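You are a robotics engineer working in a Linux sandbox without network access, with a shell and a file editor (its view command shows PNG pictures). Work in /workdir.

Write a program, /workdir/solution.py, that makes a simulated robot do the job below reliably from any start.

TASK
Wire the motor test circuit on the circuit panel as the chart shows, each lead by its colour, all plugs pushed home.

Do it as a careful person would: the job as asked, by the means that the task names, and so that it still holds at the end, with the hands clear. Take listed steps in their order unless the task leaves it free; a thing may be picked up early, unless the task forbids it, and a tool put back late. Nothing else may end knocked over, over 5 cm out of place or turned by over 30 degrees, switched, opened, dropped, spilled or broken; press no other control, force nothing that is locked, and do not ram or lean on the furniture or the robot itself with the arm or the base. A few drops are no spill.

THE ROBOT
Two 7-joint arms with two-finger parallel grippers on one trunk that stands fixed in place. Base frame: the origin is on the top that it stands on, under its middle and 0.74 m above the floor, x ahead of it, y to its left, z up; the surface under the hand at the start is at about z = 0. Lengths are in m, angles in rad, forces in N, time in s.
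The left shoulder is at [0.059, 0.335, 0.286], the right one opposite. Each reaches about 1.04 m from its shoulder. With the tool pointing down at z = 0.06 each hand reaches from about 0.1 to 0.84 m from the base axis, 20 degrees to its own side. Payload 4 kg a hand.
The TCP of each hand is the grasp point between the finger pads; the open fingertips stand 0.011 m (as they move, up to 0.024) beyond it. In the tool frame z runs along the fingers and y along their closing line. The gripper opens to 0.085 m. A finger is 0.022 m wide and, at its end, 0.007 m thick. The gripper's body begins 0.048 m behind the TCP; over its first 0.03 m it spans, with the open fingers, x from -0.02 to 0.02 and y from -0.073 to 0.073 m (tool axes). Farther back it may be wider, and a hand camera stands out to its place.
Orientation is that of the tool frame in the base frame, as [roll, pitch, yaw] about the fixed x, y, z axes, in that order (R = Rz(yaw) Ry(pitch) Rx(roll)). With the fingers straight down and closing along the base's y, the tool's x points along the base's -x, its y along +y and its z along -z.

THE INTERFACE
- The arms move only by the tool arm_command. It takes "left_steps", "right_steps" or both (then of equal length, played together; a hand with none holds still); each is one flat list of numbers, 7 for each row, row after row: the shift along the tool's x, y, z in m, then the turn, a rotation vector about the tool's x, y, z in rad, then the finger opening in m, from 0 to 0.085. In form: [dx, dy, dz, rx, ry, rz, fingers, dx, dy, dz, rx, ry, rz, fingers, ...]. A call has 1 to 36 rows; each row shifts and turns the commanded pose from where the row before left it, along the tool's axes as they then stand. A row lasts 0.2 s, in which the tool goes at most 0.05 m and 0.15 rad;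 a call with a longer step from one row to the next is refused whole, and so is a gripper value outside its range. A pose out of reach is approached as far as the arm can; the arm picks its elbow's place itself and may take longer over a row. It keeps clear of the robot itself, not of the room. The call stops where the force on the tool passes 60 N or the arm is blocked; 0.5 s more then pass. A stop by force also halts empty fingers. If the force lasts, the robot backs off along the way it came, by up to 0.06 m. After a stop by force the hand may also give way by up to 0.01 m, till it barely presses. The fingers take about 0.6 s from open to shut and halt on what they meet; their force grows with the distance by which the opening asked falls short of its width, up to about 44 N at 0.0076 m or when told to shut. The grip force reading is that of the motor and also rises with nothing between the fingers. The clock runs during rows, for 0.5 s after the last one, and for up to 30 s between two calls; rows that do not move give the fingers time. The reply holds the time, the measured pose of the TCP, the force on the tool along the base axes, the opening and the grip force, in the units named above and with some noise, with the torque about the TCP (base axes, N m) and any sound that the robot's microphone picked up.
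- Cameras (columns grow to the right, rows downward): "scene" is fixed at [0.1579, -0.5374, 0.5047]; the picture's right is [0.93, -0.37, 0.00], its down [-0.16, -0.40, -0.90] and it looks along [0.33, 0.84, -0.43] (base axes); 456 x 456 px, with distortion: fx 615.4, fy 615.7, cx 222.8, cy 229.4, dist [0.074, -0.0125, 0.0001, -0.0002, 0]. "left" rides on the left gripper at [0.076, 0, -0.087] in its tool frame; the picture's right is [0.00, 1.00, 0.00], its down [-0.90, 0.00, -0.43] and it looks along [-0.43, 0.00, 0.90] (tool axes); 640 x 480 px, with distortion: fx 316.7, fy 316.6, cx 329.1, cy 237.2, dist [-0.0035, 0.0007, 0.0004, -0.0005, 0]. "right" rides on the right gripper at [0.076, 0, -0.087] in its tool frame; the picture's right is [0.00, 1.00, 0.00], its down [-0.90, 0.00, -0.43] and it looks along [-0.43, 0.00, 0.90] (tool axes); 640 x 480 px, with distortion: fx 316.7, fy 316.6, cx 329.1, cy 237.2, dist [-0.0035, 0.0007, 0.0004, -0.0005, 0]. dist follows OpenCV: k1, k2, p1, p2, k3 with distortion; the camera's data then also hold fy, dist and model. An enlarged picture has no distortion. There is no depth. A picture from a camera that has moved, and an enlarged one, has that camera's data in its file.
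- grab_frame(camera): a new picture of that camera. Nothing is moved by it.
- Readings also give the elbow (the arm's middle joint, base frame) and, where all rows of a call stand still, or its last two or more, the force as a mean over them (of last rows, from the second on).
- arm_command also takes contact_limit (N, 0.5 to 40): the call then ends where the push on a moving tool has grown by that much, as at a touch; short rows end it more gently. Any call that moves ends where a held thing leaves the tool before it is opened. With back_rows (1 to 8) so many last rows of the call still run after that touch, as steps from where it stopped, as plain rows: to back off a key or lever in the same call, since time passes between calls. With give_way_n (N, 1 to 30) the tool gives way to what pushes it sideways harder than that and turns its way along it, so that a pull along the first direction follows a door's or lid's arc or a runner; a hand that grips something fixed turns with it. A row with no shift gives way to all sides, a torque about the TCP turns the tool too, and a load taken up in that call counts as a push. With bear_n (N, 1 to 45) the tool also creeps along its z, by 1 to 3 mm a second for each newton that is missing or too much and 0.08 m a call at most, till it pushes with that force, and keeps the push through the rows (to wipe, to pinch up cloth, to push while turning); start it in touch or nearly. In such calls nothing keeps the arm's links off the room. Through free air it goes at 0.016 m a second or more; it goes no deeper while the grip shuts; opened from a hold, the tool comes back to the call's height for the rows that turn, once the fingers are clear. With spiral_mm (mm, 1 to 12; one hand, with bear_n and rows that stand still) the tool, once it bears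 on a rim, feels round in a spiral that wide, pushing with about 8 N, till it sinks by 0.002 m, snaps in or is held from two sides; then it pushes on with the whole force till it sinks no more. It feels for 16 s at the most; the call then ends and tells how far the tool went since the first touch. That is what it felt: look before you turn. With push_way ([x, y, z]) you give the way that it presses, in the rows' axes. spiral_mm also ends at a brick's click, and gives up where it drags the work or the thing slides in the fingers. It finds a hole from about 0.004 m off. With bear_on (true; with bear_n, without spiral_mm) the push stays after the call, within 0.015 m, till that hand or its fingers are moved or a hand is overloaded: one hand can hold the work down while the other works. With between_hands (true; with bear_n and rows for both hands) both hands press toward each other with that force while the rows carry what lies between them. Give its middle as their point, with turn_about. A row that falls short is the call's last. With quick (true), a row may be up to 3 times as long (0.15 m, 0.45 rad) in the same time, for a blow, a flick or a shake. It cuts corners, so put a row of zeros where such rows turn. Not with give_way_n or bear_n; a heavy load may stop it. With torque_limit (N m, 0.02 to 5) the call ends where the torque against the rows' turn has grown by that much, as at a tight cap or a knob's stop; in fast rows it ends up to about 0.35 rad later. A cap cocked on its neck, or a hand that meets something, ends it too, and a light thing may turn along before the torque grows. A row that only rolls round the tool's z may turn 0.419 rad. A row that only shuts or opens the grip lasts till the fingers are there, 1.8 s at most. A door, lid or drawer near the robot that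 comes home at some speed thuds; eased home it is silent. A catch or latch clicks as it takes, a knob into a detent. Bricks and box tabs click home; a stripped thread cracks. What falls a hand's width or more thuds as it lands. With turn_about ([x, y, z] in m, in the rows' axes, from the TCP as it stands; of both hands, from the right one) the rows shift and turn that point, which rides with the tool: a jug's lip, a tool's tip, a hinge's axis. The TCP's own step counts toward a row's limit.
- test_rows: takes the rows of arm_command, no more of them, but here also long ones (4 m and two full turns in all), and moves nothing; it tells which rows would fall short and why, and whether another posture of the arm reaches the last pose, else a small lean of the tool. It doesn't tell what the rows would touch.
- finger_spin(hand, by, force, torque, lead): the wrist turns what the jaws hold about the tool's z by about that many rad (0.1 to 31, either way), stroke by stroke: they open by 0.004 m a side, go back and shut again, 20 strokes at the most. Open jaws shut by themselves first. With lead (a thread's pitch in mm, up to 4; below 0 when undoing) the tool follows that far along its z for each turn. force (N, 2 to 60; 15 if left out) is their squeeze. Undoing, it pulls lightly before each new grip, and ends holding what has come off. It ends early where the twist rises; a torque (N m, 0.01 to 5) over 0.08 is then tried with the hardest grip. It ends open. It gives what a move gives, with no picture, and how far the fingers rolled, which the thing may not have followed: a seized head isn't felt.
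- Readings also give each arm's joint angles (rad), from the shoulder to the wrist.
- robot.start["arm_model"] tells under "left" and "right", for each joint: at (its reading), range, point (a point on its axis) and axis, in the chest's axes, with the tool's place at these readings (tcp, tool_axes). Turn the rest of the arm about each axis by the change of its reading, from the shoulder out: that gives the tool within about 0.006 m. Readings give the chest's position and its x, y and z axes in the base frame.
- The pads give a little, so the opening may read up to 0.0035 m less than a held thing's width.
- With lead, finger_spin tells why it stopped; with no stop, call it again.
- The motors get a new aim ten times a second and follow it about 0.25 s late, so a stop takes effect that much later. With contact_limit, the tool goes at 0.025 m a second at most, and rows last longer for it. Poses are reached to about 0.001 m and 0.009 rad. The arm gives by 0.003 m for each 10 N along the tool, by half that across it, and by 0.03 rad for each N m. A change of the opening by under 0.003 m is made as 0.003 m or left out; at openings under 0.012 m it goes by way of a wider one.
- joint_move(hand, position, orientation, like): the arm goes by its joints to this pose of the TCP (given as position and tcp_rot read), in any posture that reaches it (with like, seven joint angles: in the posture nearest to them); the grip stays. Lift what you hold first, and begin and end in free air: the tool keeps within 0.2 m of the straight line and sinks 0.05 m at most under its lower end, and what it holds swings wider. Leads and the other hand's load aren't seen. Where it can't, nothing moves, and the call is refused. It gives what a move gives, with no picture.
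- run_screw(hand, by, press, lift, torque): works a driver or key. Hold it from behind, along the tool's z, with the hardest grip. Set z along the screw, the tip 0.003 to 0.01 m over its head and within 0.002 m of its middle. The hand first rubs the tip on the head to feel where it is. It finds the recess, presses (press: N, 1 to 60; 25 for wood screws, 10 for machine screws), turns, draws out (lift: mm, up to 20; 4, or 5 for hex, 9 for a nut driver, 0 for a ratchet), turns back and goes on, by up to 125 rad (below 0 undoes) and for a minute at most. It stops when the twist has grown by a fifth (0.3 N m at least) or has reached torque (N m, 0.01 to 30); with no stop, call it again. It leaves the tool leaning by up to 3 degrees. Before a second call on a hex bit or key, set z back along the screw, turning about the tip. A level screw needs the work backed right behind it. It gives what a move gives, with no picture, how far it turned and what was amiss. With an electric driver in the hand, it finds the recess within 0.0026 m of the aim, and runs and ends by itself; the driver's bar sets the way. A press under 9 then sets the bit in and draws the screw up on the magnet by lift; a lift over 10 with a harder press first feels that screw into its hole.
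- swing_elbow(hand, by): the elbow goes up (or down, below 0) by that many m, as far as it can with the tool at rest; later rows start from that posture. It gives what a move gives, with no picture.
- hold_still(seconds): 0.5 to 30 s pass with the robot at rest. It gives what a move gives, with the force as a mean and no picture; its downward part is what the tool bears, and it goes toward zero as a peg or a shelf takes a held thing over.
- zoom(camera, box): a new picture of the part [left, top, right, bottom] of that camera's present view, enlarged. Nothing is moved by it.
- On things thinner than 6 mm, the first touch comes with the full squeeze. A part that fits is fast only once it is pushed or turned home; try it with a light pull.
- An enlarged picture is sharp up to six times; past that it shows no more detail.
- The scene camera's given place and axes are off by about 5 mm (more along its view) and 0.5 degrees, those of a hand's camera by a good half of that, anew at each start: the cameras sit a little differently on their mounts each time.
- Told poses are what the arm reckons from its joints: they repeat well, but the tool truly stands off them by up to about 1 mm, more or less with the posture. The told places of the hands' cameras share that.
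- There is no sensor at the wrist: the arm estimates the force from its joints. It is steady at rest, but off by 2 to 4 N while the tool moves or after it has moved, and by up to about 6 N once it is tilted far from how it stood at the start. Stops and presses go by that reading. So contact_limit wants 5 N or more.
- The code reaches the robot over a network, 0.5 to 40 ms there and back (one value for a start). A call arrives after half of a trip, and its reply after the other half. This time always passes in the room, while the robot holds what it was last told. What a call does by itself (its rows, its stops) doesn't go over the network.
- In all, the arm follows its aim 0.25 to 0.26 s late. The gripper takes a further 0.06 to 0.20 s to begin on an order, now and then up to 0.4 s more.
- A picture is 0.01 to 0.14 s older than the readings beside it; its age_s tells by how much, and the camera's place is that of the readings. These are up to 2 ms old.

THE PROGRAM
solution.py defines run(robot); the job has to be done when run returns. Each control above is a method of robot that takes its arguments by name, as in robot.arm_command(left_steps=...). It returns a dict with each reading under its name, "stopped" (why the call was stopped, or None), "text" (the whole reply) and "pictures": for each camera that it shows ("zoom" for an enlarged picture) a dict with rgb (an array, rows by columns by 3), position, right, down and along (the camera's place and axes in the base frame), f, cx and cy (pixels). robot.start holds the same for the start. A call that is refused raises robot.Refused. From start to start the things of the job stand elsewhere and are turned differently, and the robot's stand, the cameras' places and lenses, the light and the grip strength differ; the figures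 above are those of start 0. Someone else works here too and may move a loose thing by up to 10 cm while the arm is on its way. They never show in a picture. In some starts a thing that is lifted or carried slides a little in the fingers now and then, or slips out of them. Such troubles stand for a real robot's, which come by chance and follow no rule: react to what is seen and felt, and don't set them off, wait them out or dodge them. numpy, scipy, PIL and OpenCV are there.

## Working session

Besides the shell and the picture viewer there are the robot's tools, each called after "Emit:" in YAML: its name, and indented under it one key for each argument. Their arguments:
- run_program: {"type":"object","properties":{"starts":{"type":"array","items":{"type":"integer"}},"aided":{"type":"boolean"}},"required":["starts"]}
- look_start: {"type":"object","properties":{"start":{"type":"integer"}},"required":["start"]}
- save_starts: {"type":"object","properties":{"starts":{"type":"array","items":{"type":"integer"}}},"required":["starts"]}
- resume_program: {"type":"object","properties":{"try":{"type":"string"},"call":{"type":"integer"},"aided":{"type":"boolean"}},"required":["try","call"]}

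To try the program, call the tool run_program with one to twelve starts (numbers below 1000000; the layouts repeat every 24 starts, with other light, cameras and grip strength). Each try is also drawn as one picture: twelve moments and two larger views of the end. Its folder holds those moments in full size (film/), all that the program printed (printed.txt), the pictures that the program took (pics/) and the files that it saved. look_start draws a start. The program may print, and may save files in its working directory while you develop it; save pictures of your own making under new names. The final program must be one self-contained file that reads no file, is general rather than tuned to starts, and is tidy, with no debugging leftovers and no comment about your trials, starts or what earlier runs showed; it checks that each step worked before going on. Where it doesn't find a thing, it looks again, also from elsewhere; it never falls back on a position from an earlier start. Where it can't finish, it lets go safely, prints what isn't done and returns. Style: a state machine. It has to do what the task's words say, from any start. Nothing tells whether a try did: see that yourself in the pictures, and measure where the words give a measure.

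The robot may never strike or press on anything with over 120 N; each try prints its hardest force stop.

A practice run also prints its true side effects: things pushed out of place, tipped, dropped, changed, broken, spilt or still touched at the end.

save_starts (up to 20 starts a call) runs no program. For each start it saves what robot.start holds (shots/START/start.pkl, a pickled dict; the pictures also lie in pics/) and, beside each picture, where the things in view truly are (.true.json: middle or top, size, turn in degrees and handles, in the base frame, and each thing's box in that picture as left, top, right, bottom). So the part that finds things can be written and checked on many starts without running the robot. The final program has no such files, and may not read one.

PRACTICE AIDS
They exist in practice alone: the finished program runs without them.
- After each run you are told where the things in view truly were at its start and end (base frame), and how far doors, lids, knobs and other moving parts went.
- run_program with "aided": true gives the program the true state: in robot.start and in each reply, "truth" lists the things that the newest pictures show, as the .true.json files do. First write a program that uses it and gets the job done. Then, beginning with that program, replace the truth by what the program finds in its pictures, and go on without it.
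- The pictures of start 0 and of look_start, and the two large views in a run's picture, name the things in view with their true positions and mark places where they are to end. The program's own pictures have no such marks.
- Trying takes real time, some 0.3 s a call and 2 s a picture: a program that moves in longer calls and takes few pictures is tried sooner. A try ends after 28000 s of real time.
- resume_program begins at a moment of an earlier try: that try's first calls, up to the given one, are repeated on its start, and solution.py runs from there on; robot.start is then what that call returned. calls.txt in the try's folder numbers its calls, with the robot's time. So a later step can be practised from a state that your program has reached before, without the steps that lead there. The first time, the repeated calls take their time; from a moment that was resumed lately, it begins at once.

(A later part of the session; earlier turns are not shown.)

```bash
cd /workdir && ls && wc -l src/* && cat build.sh && ls runs | tail -20
```

```text
build.sh
dev.py
exp1.py
exp2.py
exp3.py
exp4.py
exp5.py
exp6.py
exp7.py
exp8.py
exp9.py
expA.py
lib0.py
pics
resume.py
runs
shots
solution.py
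src
start0
tmp
   183 src/a_geometry.py
   205 src/b_arm.py
   358 src/c_vision.py
   313 src/d_plugs.py
   352 src/e_rig.py
   274 src/f_plans.py
   738 src/g_job.py
  2423 total
#!/bin/bash
# build.sh [dev]
cd /workdir; python - "$@" <<'P'
import glob,sys
s='\n\n\n'.join(open(f).read().strip('\n') for f in sorted(glob.glob('src/*.py')))+'\n'
for extra in sys.argv[1:]: s+=open(extra+'.py').read()
open('solution.py','w').write(s); compile(s,'solution.py','exec'); print(s.count('\n'),'lines')
P
027_start43
028_start35
029_start35
030_start35
031_start30
031_start32
031_start45
031_start52
031_start58
031_start59
031_start61
031_start71
032_start34
032_start41
032_start46
032_start53
032_start69
032_start76
032_start82
032_start95
```

```bash
cd /workdir && cat src/g_job.py
```

```text
# ---------------------------------------------------------------- the job

@dataclass
class Errand:
    """One plug on its way to a socket."""
    colour: str
    socket: str
    plug: Plug
    pinch: Pinch = None
    direct: bool = True
    layings: int = 0


class Job:
    """The state machine: each state is a method that gives the next state."""

    MOST_STEPS, MOST_TROUBLES = 400, 40

    def __init__(self, robot):
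        self.room = Room()
        self.rig = Rig(robot, self.room)
        self.planner = Planner(self.rig)
        self.wiring = None
        self.seated = []
        self.loose = {}
        self.views = []
        self.errand = None
        self.holder, self.held = None, None
        self.failed = []
        self.unchecked = []
        self.retaken = []

    def run(self):
        state, troubles = self.survey, 0
        for _ in range(self.MOST_STEPS):
            try:
                state = state()
            except (Trouble, ValueError, IndexError, cv2.error) as trouble:
                troubles += 1
                print(f"{state.__name__}: {trouble}")
                state = self.recover if self.wiring else state
            if state is None or troubles > self.MOST_TROUBLES:
                break
        self.finish()

    # ------------------------------------------------------------ what is known

    @property
    def standing(self):
        return [Plug(self.room.socket(name), -UP) for name in self.seated]

    def other_plugs(self, plug=None):
        return self.standing + [each for plugs in self.loose.values() for each in plugs if each is not plug]

    def open_sockets(self, colour):
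        return sorted((name for name in self.wiring[colour] if name not in self.seated),
                      key=lambda name: SOCKETS[name][0])

    def colour_of(self, socket):
        return next(colour for colour, ends in self.wiring.items() if socket in ends)

    def leash(self, colour):
        """The top of a lead's seated plug and how far the other plug may go from it."""
        for name in self.wiring[colour]:
            if name in self.seated:
                return self.room.socket(name) + PLUG_BODY * UP, LEASH
        return None

    @property
    def socket_points(self):
        return place(self.room.panel, SOCKET_POINTS)

    def check_hold(self):
        if not 0.004 < self.rig.width(self.holder) < 0.0155:
            raise Trouble(f"the {self.holder} hand does not hold the {self.errand.colour} plug")

    # ------------------------------------------------------------ getting to know the room

    def survey(self):
        """Find the walls, the panel and the chart, roughly."""
        rig, room = self.rig, self.room
        for hand in OTHER:
            rig.grip(hand, NARROW)
        starts = {hand: rig.pose(hand) for hand in OTHER}
        shifts = ((0, 0, 0), (-0.07, 0, 0), (0.06, -0.04, 0), (-0.07, -0.1, 0), (0, -0.1, 0), (-0.05, -0.2, 0.02),
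                  (-0.07, 0.08, 0))
        views = []
        for shift, hand in itertools.product(shifts, OTHER):
            if any(shift):
                found = rig.route(rig.stance(hand), shifted(starts[hand], shift), rig.stance(OTHER[hand]))
                if not found or shift[1 if hand == "left" else 0] > 0:
                    continue
                rig.move(hand, found[0])
            views.append(view := rig.look(hand))
            if hand == "right" or any(shift):
                room.panel = search_panel(view) if room.panel is None else room.panel
                room.chart = search_chart(view) if room.chart is None else room.chart
            self.find_walls(views, hand)
            if room.panel is not None and room.chart is not None and len(room.walls) == 2:
                return self.calibrate
        raise Trouble("the walls, the panel and the chart were not all found")

    def find_walls(self, views, hand):
        """Look for the left wall in the left hand's newest view, and for the back wall in all views."""
        walls = self.room.walls
        if "left" not in walls and hand == "left":
            offsets = views[-1].eye[1] + 0.05, 1.0
            if wall := find_wall(views[-1:], np.arange(86, 94.1, 0.5), offsets, (-0.62, -0.1), 0.11):
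                walls["left"] = wall
        elif "left" in walls and "back" not in walls:
            normal, offset = walls["left"]
            for view in views:
                view.screens += self.room.screens()
            if wall := find_wall(views, [azimuth(normal) - 90], (0.55, 0.95), (-0.6, offset - 0.02), 0.15):
                walls["back"] = wall

    def calibrate(self):
        """Measure how the cameras sit on the hands, from several views of the sockets."""
        rig, room, sightings = self.rig, self.room, []
        for hand, tops in (("right", (180, 90, 0)), ("left", (90, 0, -90))):
            if np.linalg.norm(rig.pose(OTHER[hand])[:2, 3] - room.panel[:2, 3]) < 0.3:
                rig.make_room(OTHER[hand], room.panel[:3, 3])
            for top in tops:
                if rig.take_view(hand, self.socket_points, -UP, 0.27, heading(top)):
                    view = rig.look(hand, self.socket_points, 0.03)
                    pose = search_panel(view, room.panel)
                    pose = search_panel(rig.look(hand)) if pose is None else pose
                    if pose is not None:
                        if gap(pose, room.panel)[0] > 0.02:
                            sightings.clear()
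                        room.panel = pose
                        sightings.append((hand, view, panel_collars(view, pose)))
            rig.raise_elbow(hand)
        counts = [sum(np.isfinite(pixels).sum() // 2 for each, _, pixels in sightings if each == hand)
                  for hand in OTHER]
        if min(counts) < 14:
            raise Trouble("too few sockets were seen")
        mounts, panel, miss = calibrate(sightings, room.panel)
        if miss > 0.2 * MM:
            raise Trouble("the views of the panel disagree")
        rig.mount, room.panel = mounts, panel
        room.labels = photograph_labels([view for _, view, _ in sightings], panel)
        return self.read

    def read(self):
        """Read from the chart which lead joins which sockets."""
        rig, room = self.rig, self.room
        for hand, turn, down in (("left", -15, 45), ("right", 10, 45), ("right", 20, 30), ("left", -25, 30)):
            dots = place(room.chart @ CHART_FACE, DOT_POINTS)
            corners = place(room.chart @ CHART_FACE, grid((-0.2, 0.2), (0.01, 0.25)).reshape(-1, 3))
            sight = heading(azimuth(room.chart[:3, 1]) + turn, down)
            if not rig.take_view(hand, np.vstack([dots, dots, corners]), sight, 0.34):
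                rig.make_room(hand, dots.mean(0))
                continue
            view = rig.look(hand, corners, 0.02)
            chart = search_chart(view)
            if chart is not None:
                room.chart, self.wiring = chart, read_chart(view, chart)
            if self.wiring:
                print("chart:", "; ".join(f"{colour} {a} to {b}" for colour, (a, b) in self.wiring.items()))
                return self.watch
            rig.make_room(hand, dots.mean(0))
        raise Trouble("the chart could not be read")

    # ------------------------------------------------------------ choosing a plug

    def zones(self):
        """Patches of the table to look over, the likeliest first."""
        x, y = self.room.panel[:2, 3]
        beside = (y + PANEL_HALF[0] + self.room.walls["left"][1]) / 2 - 0.03
        patch = grid(np.linspace(-1, 1, 5), np.linspace(-1, 1, 5)).reshape(-1, 3)
        for middle, half in (((0.34, beside, 0), 0.17), ((x, y + 0.08, FACE), 0.14), ((0.22, beside, 0), 0.12),
                             ((0.5, beside, 0), 0.12), ((x, y - 0.1, FACE), 0.15), ((0.34, beside, 0), 0.1)):
            points = middle + half * patch
            yield points[(self.room.side_distance(points) > 0.02) & (self.room.ground_distance(points) > -MM)]

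    def look_over(self, points):
        """Views of these points from both hands."""
        rig = self.rig
        sights = {"right": heading(75, 48), "left": heading(-60, 80)}
        for hand in OTHER:
            rig.unroll(hand, anywhere=True)
            rig.raise_elbow(hand)
        stuck = [hand for hand in OTHER if not rig.take_view(hand, points, sights[hand], 0.38)]
        for hand in stuck:
            rig.take_view(hand, points, sights[hand], 0.34)
        for hand in OTHER:
            rig.unroll(hand)
        self.relocate_panel(*sorted(OTHER, key=lambda hand: -rig.camera(hand).shows(self.socket_points).sum()))
        return [rig.look(hand, points, 0.05) for hand in OTHER]

    def relocate_panel(self, *hands):
        """Measure the panel's pose anew with the first of these hands' cameras that shows it; gives that view."""
        hands = [hand for hand in hands if self.rig.camera(hand).shows(self.socket_points).sum() > 1]
        for points, hand in itertools.product((self.socket_points, None), hands):
            view = self.rig.look(hand, points, 0.03)
            if (pose := locate_panel(view, self.room.panel, self.room.labels)) is not None:
                self.room.panel = pose
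                return view
        return None

    def find_panel(self, busy):
        """Measure the panel's pose with a busy hand's camera, else with the other hand's; gives that view."""
        if view := self.relocate_panel(busy):
            return view
        free = OTHER[busy]
        sight = heading(azimuth(self.room.panel[:3, 3] - self.rig.pose(free)[:3, 3]), 60)
        self.rig.take_view(free, self.socket_points, sight, 0.3)
        return self.relocate_panel(free)

    def watch(self):
        """Find the loose plugs and choose the next one; a lead that is begun comes first."""
        if "pop" in self.rig.heard:
            self.unchecked = sorted({*self.unchecked, *self.seated})
            self.rig.heard.remove("pop")
        if self.unchecked:
            return self.inspect
        if len(self.seated) == 2 * len(self.wiring):
            return None
        begun = [name for name in self.seated if self.open_sockets(self.colour_of(name))]
        urgent = [name for name in begun if self.retaken.count(name) < 3]
        for points in self.zones():
            self.views = self.look_over(points)
            self.loose = {colour: find_plugs(self.views, colour, self.room, self.standing)[:count]
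                          for colour in self.wiring if (count := len(self.open_sockets(colour)))}
            self.errand = self.choose([self.colour_of(name) for name in urgent] or list(self.loose))
            if self.errand:
                return self.approach
        if urgent:
            self.errand = Errand(self.colour_of(urgent[0]), urgent[0], Plug(self.room.socket(urgent[0]), -UP))
            return self.unplug
        self.unchecked = [name for colour in self.wiring for name in self.open_sockets(colour)]
        self.failed.clear()
        self.retaken.clear()
        raise Trouble("no plug was found that a hand can take")

    def crowding(self, colour, plug):
        """How much of other leads lies on and beside a plug's sleeve."""
        aside = unit(np.cross(plug.axis, UP))
        points = plug.at(np.arange(-0.016, 0.03, 0.002))[:, None] + np.outer(np.arange(-7, 8) * 0.002, aside)
        return self.views[0].sample(self.views[0].foreign(colour), points).mean()

    def choose(self, colours):
        """An errand for one of these leads: straight to a socket if that can be done, else to a better place.

        A lead that spans the panel comes last, as its cord will lie over other sockets.
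        """
        def cost(colour, plug):
            span = np.linalg.norm(np.subtract(*(SOCKETS[name] for name in self.wiring[colour])))
            return (np.linalg.norm(plug.middle - self.room.panel[:3, 3]) + 2 * self.crowding(colour, plug)
                    - 0.3 * plug.match + 0.15 * len(self.failures_near(plug)) + 0.6 * (span > 0.15))

        plugs = sorted(((colour, plug) for colour in colours for plug in self.loose[colour]),
                       key=lambda pair: cost(*pair))
        for direct, margin in ((True, MM), (False, MM), (True, -0.008), (False, -0.008)):
            for colour, plug in plugs:
                socket = self.open_sockets(colour)[0]
                if pinch := self.find_pinch(colour, socket, plug, direct, margin):
                    return Errand(colour, socket, plug, pinch, direct)
        return None

    def failures_near(self, plug):
        return [pinch for each, pinch in self.failed if np.linalg.norm(each.middle - plug.middle) < 0.015]

    def has_room(self, plug, grip, margin):
        """Whether the gripper keeps this margin to the other plugs on its last way to a grip."""
        return grip is not None and plug_clearance([grip, grip @ motion(-0.012 * UP)],
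                                                   self.other_plugs(plug)) >= margin

    def find_pinch(self, colour, socket, plug, direct, margin):
        rig, failed, tries = self.rig, self.failures_near(plug), {hand: 0 for hand in OTHER}
        if len(failed) >= 5 or direct and sum(pinch.bite == BITE for pinch in filter(None, failed)) >= 2:
            return None
        aside = functools.cache(lambda hand: (rig.way_out(hand, plug.front) or (None, rig.stance(hand)))[1])
        for pinch in pinches(plug, direct):
            if pinch in failed or tries[pinch.hand] >= 8:
                continue
            grip, stance = pinch.pose(plug, self.room), rig.stance(pinch.hand)
            if not self.has_room(plug, grip, margin) or not self.planner.reach_down(stance, grip, None):
                continue
            tries[pinch.hand] += 1
            taker = rig.stance(OTHER[pinch.hand])
            found = (self.planner.reach_down(stance, grip, taker)
                     or self.planner.reach_down(stance, grip, taker := aside(taker.hand)))
            if found and (not direct or self.planner.meeting(found[1], between_jaws(plug.moved(inverse(grip))),
                                                             taker, socket, self.standing, self.leash(colour))):
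                return pinch
        return None

    # ------------------------------------------------------------ moving a plug

    def with_room(self, hand, point, plan):
        """What plan, a function of both arms' stances, gives; the other hand makes room if need be."""
        rig = self.rig
        if not (found := plan(rig.stance(hand), rig.stance(OTHER[hand]))):
            rig.make_room(OTHER[hand], point)
            if not (found := plan(rig.stance(hand), rig.stance(OTHER[hand]))):
                rig.raise_elbow(hand)
                found = plan(rig.stance(hand), rig.stance(OTHER[hand]))
        return found

    def look_closely(self, hand, colour, seen):
        """The plug under a hand, measured anew; if it is doubtful, the hand looks from a second place."""
        rig, room, pose = self.rig, self.room, self.rig.pose(hand)
< truncated lines 305-437 >
...se Trouble(f"the {errand.colour} plug is not offered well")
        path, grip = found
        rig.move(taker, path)
        rig.line(taker, grip, 0.004, contact_limit=9)
        rig.trim(taker, grip)
        held = between_jaws(plug.moved(inverse(rig.pose(taker))))
        rig.grip(taker, 0)
        if not 0.007 < rig.width(taker) < 0.0135:
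            raise Trouble(f"the {taker} hand missed the plug")
        self.holder, self.held = taker, held
        rig.grip(giver, NARROW)
        rig.line(giver, rig.pose(giver) @ HOVER, 0.02)
        self.check_hold()
        self.failed.pop()
        return self.insert

    def insert(self):
        """Carry the plug over its socket, clear that of cords, push the plug home and let it go."""
        rig, errand, hand = self.rig, self.errand, self.holder
        avoided, strokes, pushes, misses = [], 0, 0, 0
        for attempt in range(10):
            socket = self.room.socket(errand.socket)
            found = self.with_room(hand, socket, lambda arm, other: self.planner.insertion(
                arm, self.held, errand.socket, self.standing, other, self.leash(errand.colour), avoided))
            if not found or pushes > 3 or misses > 4:
                break
            path, camera = found
            rig.move(hand, path)
            self.check_hold()
            if not (view := self.find_panel(hand)):
                avoided.append(camera)
                continue
            if np.linalg.norm(self.room.socket(errand.socket) - socket) > 0.01:
                continue
            self.view_from_side(attempt - strokes)
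            if not self.measure_held(hand, attempt - strokes > 1):
                misses += 1
                continue
            if not rig.trace(rig.stance(hand), chain(rig.pose(hand), self.over_socket(0, camera)), None):
                continue
            if cord := strokes < 4 and self.cord_in_way(view, pushes > 0):
                self.push_aside(camera, *cord, turned=strokes == 2)
                strokes += 1
                continue
            if pushes:
                self.push_aside(camera, heading(camera + 90 + 90 * pushes), 0, turned=False)
            self.unchecked = [errand.socket]
            if self.feel_in(camera) and self.push_home() and (self.held_height < 0.0022 or pushes > 1):
                return self.let_stand
            self.draw_out()
            avoided += [camera] * (pushes > 0)
            pushes += 1
        self.failed.append((errand.plug, errand.pinch))
        raise Trouble(f"the {errand.colour} plug did not go into {errand.socket}")

    def over_socket(self, height, camera):
        return self.planner.upright(self.held, self.errand.socket, height, camera)

    @property
    def held_height(self):
        return place(self.rig.pose(self.holder), self.held.front)[2] - FACE

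    def cord_in_way(self, view, suspected):
        """Where a cord lies across the errand's socket; unless one is suspected, the free hand has to see it too."""
        socket = self.room.socket(self.errand.socket)
        if not (cord := cord_across([view], socket)):
            return None
        second = self.rig.look(OTHER[self.holder], socket[None], 0.03)
        if second.shows(socket + 0.012 * LIES[:24]).all():
            return cord_across([view, second], socket)
        return cord if suspected else None

    def push_aside(self, camera, way, distance, turned):
        """Let the pin push a cord off the socket: the way that has more room, or else, if turned, the other."""
        rig, hand = self.rig, self.holder
        onward, back = (self.planner.stroke(self.held, self.errand.socket, camera, sign * way, sign * distance,
                                            self.standing) for sign in (1, -1))
        stroke = onward if (len(onward) + 2 * distance / MM + 2 > len(back)) != turned else back
        if stroke:
            rig.line(hand, shifted(stroke[0], 0.006 * UP), 0.015)
            rig.play(hand, stroke, contact_limit=8)
            rig.line(hand, shifted(rig.pose(hand), 0.012 * UP), 0.006)

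    def feel_in(self, camera):
        """Feel for the hole with light touches of the pin; tells whether the pin went in."""
        rig, hand = self.rig, self.holder
        above, inside = self.over_socket(PIN + 0.004, camera), self.over_socket(PIN - 0.005, camera)
        rig.line(hand, above, 0.015)
        for offset in place(on_table(0, 0, np.radians(camera)), PROBES):
            start = shifted(above, offset)
            if self.held_height < PIN + 0.003:
                rig.move(hand, chain(rig.pose(hand), shifted(rig.pose(hand), 0.004 * UP), start, pace=0.005))
            rig.trim(hand, start)
            rig.play(hand, sweep(start, shifted(inside, offset), 0.002), contact_limit=7)
            if not PIN - 0.0018 < self.held_height < PIN + 0.0025:
                return self.held_height < PIN
        return False

    def push_home(self):
        """Press the held plug down, harder each time, till it is heard to snap in; tells whether it did.

        The hand gives way sideways, so that the pin does not jam.
        """
        rig, still, way = self.rig, [np.zeros(6)] * 8, self.held.axis.tolist()
        rig.heard.discard("snap")
        for force in (16, 21, 26, 32):
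            rig.command(self.holder, still, bear_n=force, push_way=way, give_way_n=2)
            self.check_hold()
            if "snap" in rig.heard or not -0.005 < self.held_height < PIN - 0.0018:
                break
        rig.command(self.holder, still, bear_n=2, push_way=way)
        return "snap" in rig.heard

    def draw_out(self):
        """Draw the held plug up out of its socket; if the panel comes along, it is set down again."""
        rig, hand, pose, panel = self.rig, self.holder, self.rig.pose(self.holder), self.room.panel
        rig.line(hand, shifted(pose, 0.022 * UP), 0.005)
        if rig.force(hand)[2] < -4.5 and (not self.relocate_panel(hand) or gap(self.room.panel, panel)[0] > 0.002):
            rig.play(hand, sweep(rig.pose(hand), pose, 0.003))
            raise Trouble(f"the plug sticks in {self.errand.socket}")
        rig.line(hand, shifted(pose, 0.07 * UP), 0.015)
        self.check_hold()
        self.unchecked = []
        rig.heard.discard("pop")

    def let_stand(self):
        """Let go of a plug that is home; after the last one, all are to be checked."""
        self.seated.append(self.errand.socket)
        self.unchecked = list(self.seated) if len(self.seated) == 2 * len(self.wiring) else []
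        print(f"{self.errand.colour} plug is in {self.errand.socket}")
        self.release()
        return self.watch

    def release(self):
        """Open the holding hand and draw it back, away from the cord and up out of its reach."""
        rig, hand = self.rig, self.holder
        rig.grip(hand, NARROW)
        self.holder = self.held = None
        pose = rig.pose(hand)
        path = chain(pose, pose @ motion((0.004, 0, -0.03)), raised(pose @ motion((0.02, 0, -0.08))), pace=0.02)
        if rig.trace(rig.stance(hand), path, rig.stance(OTHER[hand])):
            rig.move(hand, path)
        rig.back_off(hand)
        pose = rig.pose(hand)
        path = sweep(pose, shifted(pose, max(0.23 - pose[2, 3], 0.01) * UP), 0.025)
        if rig.trace(rig.stance(hand), path, rig.stance(OTHER[hand])):
            rig.play(hand, path)

    def lay_down(self):
        """Put the held plug down at a place where it is easy to take."""
        rig, errand, hand = self.rig, self.errand, self.holder
        errand.layings += 1
        found = errand.layings < 3 and self.with_room(
            hand, rig.pose(hand)[:3, 3], lambda arm, other: self.planner.laying(
                arm, self.held, other, self.other_plugs(errand.plug), self.leash(errand.colour),
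                [plug for plug, _ in self.failed]))
        if found:
            path, pose = found
            rig.move(hand, path)
            near = shifted(pose, 0.01 * UP)
            rig.play(hand, sweep(rig.pose(hand), near, 0.005) + sweep(near, pose, 0.002), contact_limit=8)
            if gap(rig.pose(hand), pose)[0] > 0.025:
                self.failed.append((self.held.moved(pose), None))
                raise Trouble("the hand met something on its way down")
        else:
            self.sink(hand)
        self.release()
        return self.watch

    def sink(self, hand):
        """Lower the held plug as far as there is room under the hand."""
        rig, stance = self.rig, self.rig.stance(hand)
        for depth in np.arange(self.held.moved(stance.pose).ends[:, 2].min() - 0.004, 0.01, -0.008):
            path = sweep(stance.pose, shifted(stance.pose, -depth * UP), 0.005)
            if plug_clearance(path, self.standing) > 0.004 and rig.trace(stance, path, rig.stance(OTHER[hand])):
                rig.play(hand, path, contact_limit=7)
                return

    def free_hands(self):
        """Draw both hands back; they open, unless one still holds a plug that is not in a socket."""
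        rig = self.rig
        if self.holder and (rig.width(self.holder) < 0.003 or self.unchecked):
            self.holder = self.held = None
        for hand in sorted(OTHER, key=lambda each: each == self.holder):
            if hand != self.holder:
                rig.grip(hand, NARROW)
            rig.back_off(hand)

    def recover(self):
        """Free the hands after a step has failed.

        A plug that is still held is to be put down; on the spot, if the panel has been drawn along.
        """
        self.free_hands()
        if not self.holder:
            return self.watch
        before = self.room.panel
        self.find_panel(self.holder)
        if gap(self.room.panel, before)[0] > 0.02:
            self.errand.layings = 2
        return self.lay_down

    # ------------------------------------------------------------ plugs that stand in sockets

    def take_standing(self, hands):
        """Shut one of these hands on the errand's plug where it stands, from a new side each time."""
        rig, errand = self.rig, self.errand
        self.held = Plug(np.array([0.003, 0, FINGERTIP + 0.012]), heading(0, -75))
        self.retaken.append(errand.socket)
        first = 135 * self.retaken.count(errand.socket)
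        for hand, camera in itertools.product(hands, range(first, first + 360, 45)):
            grip = self.over_socket(errand.plug.front[2] - FACE, camera)
            others = [plug for plug in self.standing if np.linalg.norm(plug.front - errand.plug.front) > 0.015]
            if plug_clearance([grip], others) > 0.002 and self.planner.reach_down(rig.stance(hand), grip, None):
                if found := self.with_room(hand, errand.plug.front,
                                           lambda arm, other: self.planner.reach_down(arm, grip, other)):
                    break
        else:
            raise Trouble(f"the plug in {errand.socket} cannot be reached")
        rig.move(hand, found[0])
        if self.relocate_panel(hand):
            grip = self.over_socket(errand.plug.front[2] - FACE, camera)
        rig.line(hand, grip, 0.005, contact_limit=8)
        self.unchecked = [errand.socket]
        rig.grip(hand, 0)
        if not 0.008 < rig.width(hand) < 0.0128:
            raise Trouble(f"the fingers did not shut on the plug in {errand.socket} alone")
        self.holder = hand

    def unplug(self):
        """Take a lead's first plug out again and draw the lead aside, as its other plug cannot be taken."""
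        self.take_standing(["left"])
        self.draw_out()
        self.seated.remove(self.errand.socket)
        self.failed.clear()
        self.rig.make_room(self.holder, self.room.panel[:3, 3])
        self.check_hold()
        return self.lay_down

    # ------------------------------------------------------------ the end

    def inspect(self):
        """Look whether plugs stand in the sockets that are still to be checked, and are home.

        A plug that has snapped in counts as home unless it is seen to stand high or to be gone.
        """
        rig, room, heights, empty = self.rig, self.room, {}, set()

        def is_home(name):
            return name in self.seated and name not in empty and heights.get(name, 0) < 0.0055

        for hand, turn, down in (("right", 35, 48), ("left", -45, 48), ("right", 80, 42), ("left", -80, 42),
                                 ("right", 0, 55), ("left", 0, 55)):
            doubtful = [name for name in self.unchecked if name not in empty
                        and (name not in heights or name in self.seated and not is_home(name))]
            if not doubtful:
                break
            points = np.array([room.socket(name) + height * UP for name in doubtful for height in (0.003, 0.03)])
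            sight = heading(azimuth(room.panel[:3, 1]) + turn, down)
            rig.make_room(OTHER[hand], room.panel[:3, 3])
            if not rig.take_view(hand, points, sight, 0.28) or not self.relocate_panel(hand):
                continue
            for name in doubtful:
                view = rig.look(hand, Plug(room.socket(name), -UP).ends, 0.015)
                if (height := standing_height(view, self.colour_of(name), room.socket(name))) is not None:
                    heights[name] = min(height, heights.get(name, 1))
                elif np.isfinite(find_discs(view, room.panel, [SOCKETS[name]], COLLAR)).all():
                    empty.add(name)
        self.seated = [name for name in self.seated if name not in self.unchecked or is_home(name)]
        self.unchecked = [name for name in heights if name not in self.seated and name not in empty]
        if not self.unchecked:
            return self.watch
        name = self.unchecked[0]
        self.errand = Errand(self.colour_of(name), name, Plug(room.socket(name) + heights[name] * UP, -UP))
        return self.press

    def press(self):
        """Take a plug that stands in its socket without being home, and push it down or put it in anew."""
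        self.take_standing(["right", "left"])
        if self.push_home():
            return self.let_stand
        self.draw_out()
        return self.insert

    def finish(self):
        """Leave the hands empty and clear, and tell what is not done."""
        for step in (self.free_hands, self.lay_down, self.release):
            if self.room.panel is not None and (self.holder or step == self.free_hands):
                try:
                    step()
                except Trouble as trouble:
                    print(f"finish: {trouble}")
        missing = [f"{colour} plug in {name}" for colour in self.wiring or () for name in self.open_sockets(colour)]
        missing += [f"check of {name}" for name in self.unchecked]
        if not self.wiring:
            print("not done: the chart was not read, and no lead is wired")
        else:
            print(f"not done: {', '.join(missing)}" if missing else "done: all plugs are home")


def run(robot):
    Job(robot).run()
```

```bash
cd /workdir && sed -n 303,440p src/g_job.py
```

```text
        """The plug under a hand, measured anew; if it is doubtful, the hand looks from a second place."""
        rig, room, pose = self.rig, self.room, self.rig.pose(hand)
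        views = [rig.look(hand, seen.ends, 0.02), *self.views]
        plug = find_again(views, colour, room, self.standing, seen)
        if plug and plug.match > 0.42 and in_stereo(views, plug):
            return plug
        for shift in ((-0.03, 0.045, -0.01), (-0.03, -0.045, -0.01), (-0.055, 0, -0.01)):
            path = chain(pose, pose @ motion(shift), pose, pace=0.02)
            if rig.trace(rig.stance(hand), path, rig.stance(OTHER[hand])):
                rig.line(hand, pose @ motion(shift), 0.02)
                views[1:] = [rig.look(hand, seen.ends, 0.02)]
                rig.line(hand, pose, 0.02)
                return find_again(views, colour, room, self.standing, seen) or plug
        return plug

    def approach(self):
        """Go over the chosen plug and look at it closely; choose anew if it lies otherwise."""
        rig, room = self.rig, self.room
        for _ in range(3):
            errand, seen = self.errand, self.errand.plug
            hand, grip = errand.pinch.hand, errand.pinch.pose(seen, room)
            self.failed.append((seen, errand.pinch))
            found = self.with_room(hand, seen.front, lambda arm, other: self.planner.reach_down(arm, grip, other))
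            if not found:
                raise Trouble("the way to the plug is not free")
            rig.move(hand, found[0])
            if not (plug := self.look_closely(hand, errand.colour, seen)):
                self.failed += [(seen, None)] * 2
                raise Trouble(f"the {errand.colour} plug is not where it was seen")
            errand.plug = plug
            self.loose[errand.colour] = [plug] + [
                each for each in self.loose[errand.colour]
                if each is not seen and np.linalg.norm(each.middle - plug.middle) > 0.009]
            if plug.offset(seen) > 0.015:
                self.failed.pop()
            elif (grip := errand.pinch.pose(plug, room)) is not None and self.with_room(
                    hand, plug.front, lambda arm, other: rig.trace(arm, chain(arm.pose, grip), other)):
                return self.pick
            rig.back_off(hand)
            self.errand = self.choose([errand.colour])
            if not self.errand:
                break
        raise Trouble("no grip was found for the plug")

    def pick(self):
        """Take the plug under the hand and lift it."""
        rig, errand, hand = self.rig, self.errand, self.errand.pinch.hand
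        grip = errand.pinch.pose(errand.plug, self.room)
        rig.line(hand, grip @ motion(-0.016 * UP), 0.005, contact_limit=10)
        if rig.play(hand, sweep(rig.pose(hand), grip, 0.004), contact_limit=8):
            rig.line(hand, rig.pose(hand) @ motion(-1.5 * MM * UP))
        if place(inverse(grip), rig.pose(hand)[:3, 3])[2] < -0.0045:
            return self.shove
        held = between_jaws(errand.plug.moved(inverse(rig.pose(hand))))
        rig.grip(hand, 0)
        if not 0.004 < rig.width(hand) < 0.0128:
            return self.shove
        self.holder, self.held = hand, held
        rig.move(hand, chain(rig.pose(hand), grip @ HOVER, raised(grip @ HOVER), pace=0.02))
        self.check_hold()
        return self.hand_over if errand.direct and rig.width(hand) > 0.0085 else self.lay_down

    def shove(self):
        """The fingers did not get the plug alone; if another lies against it, push it back along its length."""
        rig, plug, pinch, hand = self.rig, self.errand.plug, self.errand.pinch, self.errand.pinch.hand
        rig.grip(hand, NARROW)
        rig.line(hand, pinch.pose(plug, self.room) @ HOVER, 0.02)
        if (away := free_side(rig.look(hand, plug.ends, 0.02), plug)) is None:
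            raise Trouble(f"the fingers did not shut on the {self.errand.colour} plug alone")
        stroke = self.planner.shoving(rig.stance(hand), pinch, plug, away, rig.stance(OTHER[hand]), self.standing)
        if not stroke:
            raise Trouble("two plugs lie together, with no room to part them")
        rig.grip(hand, 0)
        rig.move(hand, chain(rig.pose(hand), stroke[0] @ HOVER, stroke[0] @ motion(-0.016 * UP), pace=0.02))
        rig.line(hand, stroke[0], 0.004, contact_limit=8)
        rig.play(hand, stroke[1:], contact_limit=7)
        rig.line(hand, rig.pose(hand) @ HOVER, 0.02)
        return self.recover

    def measure_held(self, first, lenient):
        """Where the held plug is, trusting the first hand's camera most; None if it is not seen.

        A plug that is about to go into a socket has to show its pin if it seems to have slid.
        """
        rig, pose, colour = self.rig, self.rig.pose(self.holder), self.errand.colour
        expected = self.held.moved(pose)
        views = [rig.look(hand, expected.ends, 0.012) for hand in (first, OTHER[first])]
        plug = refit_plug(views, colour, expected, pose[:3, 1], lenient)
        if plug and first == self.holder:
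            plug = along_pin(views[1], colour, plug, pose[:3, 1]) or (plug if plug.offset(expected) < 0.004 else None)
        if plug:
            self.held = between_jaws(plug.moved(inverse(pose)))
        return plug

    def view_from_side(self, attempt):
        """Let the free hand's camera see the held plug about along the line of the jaws, anew at each attempt."""
        rig, pose, hand = self.rig, self.rig.pose(self.holder), OTHER[self.holder]
        side = pose[:3, 1] * np.sign(pose[:3, 1] @ (pose[:3, 3] - rig.pose(hand)[:3, 3]))
        turn, down = ((0, 35), (25, 45), (-25, 28))[attempt % 3]
        watched = self.held.moved(pose).at(np.linspace(-0.04, 0.005, 6))
        rig.take_view(hand, watched, heading(azimuth(side) + turn, down), 0.25)

    def takeover_grip(self, twist, plug):
        """The taker's path to just behind the held plug, and its grip; or None."""
        rig, giver = self.rig, self.rig.stance(self.holder)
        taker = rig.stance(OTHER[self.holder])
        for lean in (20, 15, 10, 4):
            if (grip := Takeover(twist, lean).pose(self.held)) is not None:
                grip = shifted(giver.pose @ grip, plug.front - place(giver.pose, self.held.front))
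                path = chain(taker.pose, grip @ APPROACH, grip @ motion((0.004, 0, -0.012)), pace=0.02)
                if rig.trace(taker, path + [grip], giver):
                    return path, grip
        return None

    def hand_over(self):
        """Pass the plug to the other hand, which takes it from behind."""
        rig, errand, giver, taker = self.rig, self.errand, self.holder, OTHER[self.holder]
        twists = []
        for attempt in range(4):
            takeovers = [each for each in TAKEOVERS + STRAIGHT_TAKEOVERS if each.twist not in twists]
            meeting = self.with_room(giver, rig.pose(giver)[:3, 3], lambda arm, other: self.planner.meeting(
                arm, self.held, other, errand.socket, self.standing, self.leash(errand.colour), takeovers))
            if not meeting:
                raise Trouble("the hands cannot meet")
            rig.move(giver, meeting.path)
            self.check_hold()
            if not rig.go(taker, rig.pose(giver) @ meeting.takeover.pose(self.held) @ APPROACH):
                continue
            if not (plug := self.measure_held(taker, attempt > 0)):
                twists.append(meeting.takeover.twist)
            elif found := self.takeover_grip(meeting.takeover.twist, plug):
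                break
            rig.back_off(taker)
        else:
            raise Trouble(f"the {errand.colour} plug is not offered well")
        path, grip = found
        rig.move(taker, path)
        rig.line(taker, grip, 0.004, contact_limit=9)
```

```bash
cd /workdir && cat dev.py; cat tmp/lg.sh; for s in 34 53 76 69 95 41; do echo == $s; grep -v "^truth\|^aid" runs/032_start$s/printed.txt | cut -c1-200 | head -40; done
```

```text
# ---- development only
import time as _time, pickle as _pickle
np.set_printoptions(precision=3, suppress=True, linewidth=200)
_truth = {}
def _true_plug(job, colour, plug):
    T = [t for t in _truth.get('t') or [] if t['name'] == colour + ' plug']
    if not T: return ''
    t = min(T, key=lambda t: np.linalg.norm(plug.at(0.0095) - t['centre']))
    return 'err %s tilt %.0f/%s' % (((plug.at(0.0095) - t['centre']) * 1000).round(1), np.degrees(np.arcsin(abs(plug.axis[2]))), t.get('tilt'))
class _Spy:
    def __init__(s, robot): s.r = robot; s.n = 0; s.start = robot.start; s.Refused = robot.Refused
    def __getattr__(s, k):
        f = getattr(s.r, k)
        def g(**kw):
            s.n += 1; r = f(**kw)
            if r.get('truth') is not None: _truth['t'] = r['truth']
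            if r.get('stopped') or 'heard' in r.get('text', ''):
                t = r['text']
                if 'blocked' in (r.get('stopped') or ''): _log('  joints', r['left_joint angles'], r['right_joint angles'], r['left_elbow'], r['right_elbow'])
                _log('  #%d %s: %s %s' % (s.n, k, (r.get('stopped') or '')[:60], [l[:70] for l in t.split('\n') if 'heard' in l or 'since' in l]))
            return r
        return g
_lines = []
def _log(*a):
    _lines.append(' '.join(str(x) for x in a)); open('log.txt', 'a').write(_lines[-1] + '\n')
_print = print
def print(*a):
    _log('>>', *a)
    if not str(a[0]).startswith('chart') and ' plug is in ' not in str(a[0]): _print(str(a[0])[:110])
def _wrap(name):
    f = getattr(Job, name)
    def g(self, *a):
        rig = self.rig; t0 = _time.process_time()
        _log('%s #%d t=%.0f' % (name.upper(), rig.robot.n, rig.reading['t']))
        _pickle.dump(_state(self, name), open('state_%d.pkl' % rig.robot.n, 'wb'))
        try: return f(self, *a)
        finally:
            if name == 'approach' and self.errand:
                e = self.errand; _log('  ', e.plug.front, 'az %.0f el %.0f m %.2f' % (azimuth(e.plug.axis), np.degrees(np.arcsin(e.plug.axis[2])), e.plug.match), _true_plug(self, e.colour, e.plug))
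            if name == 'pick': _log('   w %.1f' % (rig.width(self.errand.pinch.hand) * 1000))
            if name == 'watch' and self.errand and self.errand.pinch:
                e = self.errand; _log('  ', e.colour, e.socket, e.plug.front, 'az %.0f el %.0f m %.2f' % (azimuth(e.plug.axis), np.degrees(np.arcsin(e.plug.axis[2])), e.plug.match), tuple(e.pinch.__dict__.values()), e.direct, {c[0]: len(p) for c, p in self.loose.items()})
            if _time.process_time() - t0 > 6: _log('   cpu %.0f' % (_time.process_time() - t0))
    g.__name__ = name; setattr(Job, name, g)
def _flat(x):
    if isinstance(x, (Plug, Pinch, Errand, Room)): return ('@', type(x).__name__, {k: _flat(v) for k, v in x.__dict__.items()})
    if isinstance(x, dict): return {k: _flat(v) for k, v in x.items()}
    if isinstance(x, list): return [_flat(v) for v in x]
    if isinstance(x, tuple): return tuple(_flat(v) for v in x)
    return x
def _unflat(x):
    if isinstance(x, tuple) and len(x) == 3 and isinstance(x[0], str) and x[0] == '@': return globals()[x[1]](**{k: _unflat(v) for k, v in x[2].items()})
    if isinstance(x, dict): return {k: _unflat(v) for k, v in x.items()}
    if isinstance(x, list): return [_unflat(v) for v in x]
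    if isinstance(x, tuple): return tuple(_unflat(v) for v in x)
    return x
def _state(job, name):
    rig = job.rig
    return _flat(dict(job={k: v for k, v in job.__dict__.items() if k not in ('rig', 'planner', 'views', 'survey')}, mount=rig.mount, opening=rig.opening, state=name, n=rig.robot.n, model=rig.robot.start['arm_model'], reading={k: v for k, v in rig.reading.items() if k not in ('pictures', 'truth')}))
for _n in 'survey calibrate read watch approach pick shove hand_over insert let_stand lay_down recover inspect press unplug'.split(): _wrap(_n)
def _after(cls, name, say):
    f = getattr(cls, name) if cls else globals()[name]
    def g(*a, **k):
        r = f(*a, **k); say(r, *a); return r
    setattr(cls, name, g) if cls else globals().__setitem__(name, g)
_mh = Job.measure_held
def _measure(self, first, *a):
    b = self.held; p = _mh(self, first, *a); h = self.held
    if not p: _log('   held not seen'); return p
    _log('   held', (h.front * 1000).round(1)[::2], 'ang %.0f' % np.degrees(np.arctan2(h.axis[0], h.axis[2])), 'moved', ((h.front - b.front) * 1000).round(1)[::2], '%.0f' % angle_between(h.axis, b.axis), 'm %.2f' % p.match, 'w %.1f' % (self.rig.width(self.holder) * 1000), _true_plug(self, self.errand.colour, p)); return p
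Job.measure_held = _measure
_after(None, 'calibrate', lambda r, *a: _log('   cal rms %.3f' % (r[2] * 1000), [int(np.isfinite(p).sum() // 2) for _, _, p in a[0]]))
_after(None, 'standing_height', lambda r, v, c, *a: _log('   stands', c, r if r is None else round(r * 1000, 1)))
_after(Job, 'relocate_panel', lambda r, s, *a: _log('   panel' + '?' * (not r), (s.room.panel[:2, 3] * 1000).round(1), '%.1f' % azimuth(s.room.panel[:3, 0])))
_after(Job, 'feel_in', lambda r, s, c: _log('   feel', r, 'cam %.0f' % c))
_after(Job, 'cord_in_way', lambda r, *a: r and _log('   cord', r))
_after(Job, 'push_aside', lambda r, *a: _log('   stroke'))
_after(None, 'find_again', lambda r, v, *a: (len(v) == 2 or not r) and _log('   again', len(v), r and round(r.match, 2)))
_fi = Job.feel_in
def _feel(self, camera):
    play = Rig.play
    def play2(rig, hand, poses, **k):
        r = play(rig, hand, poses, **k)
        if k.get('contact_limit') == 7:
            d = rotate(place(rig.pose(hand), self.held.front) - self.room.socket(self.errand.socket), UP, -camera) * 1000
            _log('   probe %.1f %.1f %.1f' % tuple(d))
        return r
    Rig.play = play2
    try: return _fi(self, camera)
    finally: Rig.play = play
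Job.feel_in = _feel
_ph = Job.push_home
def _ph2(s):
    n = s.rig.robot.n; r = _ph(s)
    _log('   home', bool(r), 'n%d' % (s.rig.robot.n - n - 1), ((place(s.rig.pose(s.holder), s.held.front) - s.room.socket(s.errand.socket)) * 1000).round(1), 'F', s.rig.force(s.holder)); return r
Job.push_home = _ph2
_after(Rig, 'take_view', lambda r, s, h, *a: r or _log('   no view', h))
_unroll = Rig.unroll
def _unroll2(self, hand, **k):
    a = self.stance(hand).joints; n = self.robot.n; _unroll(self, hand, **k)
    if self.robot.n > n: _log('   unroll', hand, a.round(1), self.stance(hand).joints.round(1))
Rig.unroll = _unroll2
_after(Rig, 'make_room', lambda r, s, h, *a: _log('   make room', h))
_after(Planner, 'meeting', lambda r, s, g, *a: r and g.pose[2, 3] > 0 and s.rig.opening[g.hand] == 0 and _log('   meet', r.path[-1][:3, 3], tuple(r.takeover.__dict__.values())))
_play = Rig.play
_ins = Planner.insertion
def _ins2(self, stance, held, socket, seated, other, leash, tried=None):
    r = _ins(self, stance, held, socket, seated, other, leash, tried or ())
    if r and leash and tried is not None: _log('   wind %.0f' % winding([stance.pose, *r[0]], leash[0]))
    return r
Planner.insertion = _ins2
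_after(Rig, 'attempt', lambda r, s, h, *a: r or _log('   GAVE UP', h))
_sp = Rig.sure_part
def _sp2(self, hand, poses):
    r = _sp(self, hand, poses)
    if r < len(poses): _log('   part %s%d/%d' % (hand[0], r, len(poses)))
    return r
Rig.sure_part = _sp2
def _play2(self, hand, poses, **k):
    a = self.stance(hand); o = self.stance(OTHER[hand]); r = _play(self, hand, poses, **k)
    if len(poses) > 4: _pickle.dump((self.robot.n, hand, a.joints, a.pose, np.array(poses), self.stance(hand).joints, r, o.joints), open('moves.pkl', 'ab'))
    return r
Rig.play = _play2
_look = Rig.look
def _look2(self, hand, *a):
    v = _look(self, hand, *a)
    _pickle.dump(dict(hand=hand, tool=v.tool, mount=self.mount[hand], screens=v.screens, f=v.focus, cx=v.middle[0], cy=v.middle[1], truth=_truth.get('t')), open('view_%d.pkl' % self.robot.n, 'wb')); return v
Rig.look = _look2
Job.MOST_TROUBLES = 12
_RESUME = None
def run(robot):
    spy = _Spy(robot)
    if _RESUME:
        s = min((_unflat(_pickle.loads(__import__('base64').b64decode(x))) for x in _RESUME), key=lambda s: abs(s['reading']['t'] - robot.start['t']))
        spy.start = {**s['reading'], **robot.start, 'arm_model': s['model']}; spy.n = s['n']
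    job = Job(spy)
    if _RESUME:
        job.__dict__.update(s['job']); job.rig.room = job.planner.room = job.room; job.rig.mount = s['mount']; job.rig.opening = s['opening']
        job.retaken = getattr(job, 'retaken', [])
        job.survey = lambda: job.watch if s['state'] == 'watch' else getattr(job, s['state'])
    try: job.run()
    finally: _print('t=%.0f calls=%d' % (job.rig.reading['t'], job.rig.robot.n))
#!/bin/bash
# lg.sh run:start [from to]
d=/workdir/runs/${1%%:*}_start${1##*:}
awk -v a=${2:-0} -v b=${3:-99999} '/^[A-Z_]+ #/{n=substr($2,2)+0} n>=a&&n<=b' $d/log.txt | sed -e 's/arm_command: stopped in row [0-9]* (\(.\)[a-z]* hand): /\1:/; s/the [a-z]* tool went since the first touch: //; s/it sank and bears again[^[]*/sank /; s/the force on the tool changed */touch /; s/  */ /g' | grep -v "^ part \|touch \[\]$\|^ panel \[\|feel True\|plug is in\|make room\|>> chart" | sed -e 's/held \[[^]]*\] ang \([0-9-]*\) moved \[[^]]*\] /held a\1 d/; s/ w 1[01]\.[0-9]//; s/ tilt [0-9\/]*//; s/probe [^ ]* [^ ]* /p/; s/ F \[[^]]*\]//; s/#[0-9]* arm_command: \[.heard: snap.\]/snap/; s/#[0-9]* .:sank .*snap.*/snap/; s/meet \[[^]]*\]/meet/; s/ {.*}//; s/array//' | awk '/^[A-Z_]+ #/{printf "\n%s", $1 $2; next}{printf " |%s", $0}' | grep -v "^PICK#[0-9]* *|* *$\|^LET_STAND#[0-9]*$\|^RECOVER#[0-9]*$" | cut -c1-${W:-420}; echo
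== 34
insert: the red plug did not go into BATTERY +
insert: the green plug did not go into MOTOR -
unplug: the plug in BATTERY - cannot be reached
done: all plugs are home
t=1162 calls=536
== 53
insert: the yellow plug did not go into SWITCH 1
done: all plugs are home
t=773 calls=407
== 76
insert: the yellow plug did not go into SWITCH 1
done: all plugs are home
t=784 calls=423
== 69
read: the chart could not be read
hand_over: the hands cannot meet
insert: the blue plug did not go into METER -
hand_over: the hands cannot meet
insert: the blue plug did not go into MOTOR +
insert: the red plug did not go into SWITCH 2
done: all plugs are home
t=1150 calls=617
== 95
pick: the left hand did not arrive (stopped in row 3 (left hand): the held thing left the tool; the commanded 
pick: the left elbow has no room
hand_over: the right hand did not arrive (stopped in row 5 (right hand): the force on the tool passed its limi
done: all plugs are home
t=918 calls=480
== 41
hand_over: the yellow plug is not offered well
hand_over: the left hand did not arrive (stopped in row 3 (left hand): the held thing left the tool; the comma
done: all plugs are home
t=781 calls=420
```

```bash
cd /workdir && for s in 34 53 76 69; do echo == $s; W=900 tmp/lg.sh 032:$s | grep "did not go"; done; echo == 95;  W=700 tmp/lg.sh 032:95 | grep -B1 ">> "; echo == 41;  W=700 tmp/lg.sh 032:41 | grep -B1 ">> "
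```

```text
== 34
INSERT#199 |>> insert: the red plug did not go into BATTERY +
INSERT#361 | wind 131 | held a19 d0 m 0.69 err [0.2 0.1 1. ] | p12.5 | snap | home True n1 [0.4 0.2 2.6] | #373 arm_command: ['heard: pop'] | wind 132 | held a17 d2 m 0.66 err [-0.7 0.2 -0.1] | wind 162 | held a16 d2 m 0.74 err [1.1 1.8 1.8] |>> insert: the green plug did not go into MOTOR -
== 53
INSERT#55 | held not seen | held a1 d2 m 0.34 err [2. 0.4 2.8] |>> insert: the yellow plug did not go into SWITCH 1
== 76
INSERT#137 | no view right | held not seen | no view right | held not seen | no view right | held not seen | no view right | held not seen | no view right | held not seen | cpu 7 |>> insert: the yellow plug did not go into SWITCH 1
== 69
INSERT#80 |>> insert: the blue plug did not go into METER -
INSERT#172 | wind 332 | held not seen | wind 28 | held not seen | wind 28 | held not seen | wind 28 | held not seen | wind 28 | held not seen | wind 28 |>> insert: the blue plug did not go into MOTOR +
INSERT#330 | wind 0 | held a14 d1 m 0.76 err [-0.9 0.1 0.9] | p13.3 | home False n4 [ 0.5 3.3 -9.2] | wind 0 | held not seen | wind 0 | no view left | held not seen | wind 0 | held not seen | wind 0 | held not seen | wind 0 | no view left | held not seen | wind 0 | cpu 7 |>> insert: the red plug did not go into SWITCH 2
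== 95
APPROACH#165 | again 2 0.82 | [0.331 0.162 0.008] az 97 el -13 m 0.82 err [0.8 0.4 3.2]
PICK#170 | #174 l:the held thing left the tool; [] | w 0.0 |>> pick: the left hand did not arrive (stopped in row 3 (left hand): the held thing left the tool; the commanded pose is now the measured one)
--
APPROACH#218 | [0.31 0.315 0.006] az -150 el 0 m 0.69 err [ 0.8 -0.1 -0.5]
PICK#221 | |>> pick: the left elbow has no room
--
APPROACH#321 | [0.395 0.199 0.006] az 38 el 0 m 0.56 err [-0.2 -1.2 -0.5]
HAND_OVER#327 | meet (0, 20) | #329 r:the force on the tool passed [] |>> hand_over: the right hand did not arrive (stopped in row 5 (right hand): the force on the tool passed its limit at 60 N (the readings are from after the stop); the commanded pose is now the measured one)
--
INSPECT#460 | stands blue 1.0 | stands blue None | stands yellow 1.0 | stands yellow 2.5 | stands red 0.0 | stands red 1.5 | stands green 1.0 | stands green 7.5 | stands blue 2.0 | stands green 1.0
WATCH#478 | green MOTOR - [0.353 0.1 0.008] az 52 el -26 m 0.51 ('left', 1, 10, 0, 0, 0.007) True |>> done: all plugs are home
== 41
APPROACH#148 | [0.368 0.45 0.007] az 87 el -16 m 0.57 err [-1. -1. 1.1]
HAND_OVER#154 | meet (0, 20) | held not seen | meet (-60, 20) | held not seen | meet (60, 20) | held not seen | meet (-80, 10) | held not seen |>> hand_over: the yellow plug is not offered well
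--
APPROACH#338 | [0.3 0.402 0.006] az 113 el -16 m 0.58 err [-0.6 -0.9 1.8]
HAND_OVER#344 | meet (0, 20) | #345 l:the held thing left the tool; ['heard: thud'] |>> hand_over: the left hand did not arrive (stopped in row 3 (left hand): the held thing left the tool; the commanded pose is now the measured one)
--
INSPECT#402 | stands blue 0.5 | stands blue 6.0 | stands yellow 0.5 | stands yellow 2.5 | stands red -1.5 | stands red 1.0 | stands green 0.5 | stands green 0.5 | stands blue -1.5
WATCH#418 | green MOTOR - [0.32 0.408 0.007] az 106 el -18 m 0.56 ('left', 1, 10, 0, 0, 0.007) True |>> done: all plugs are home
```

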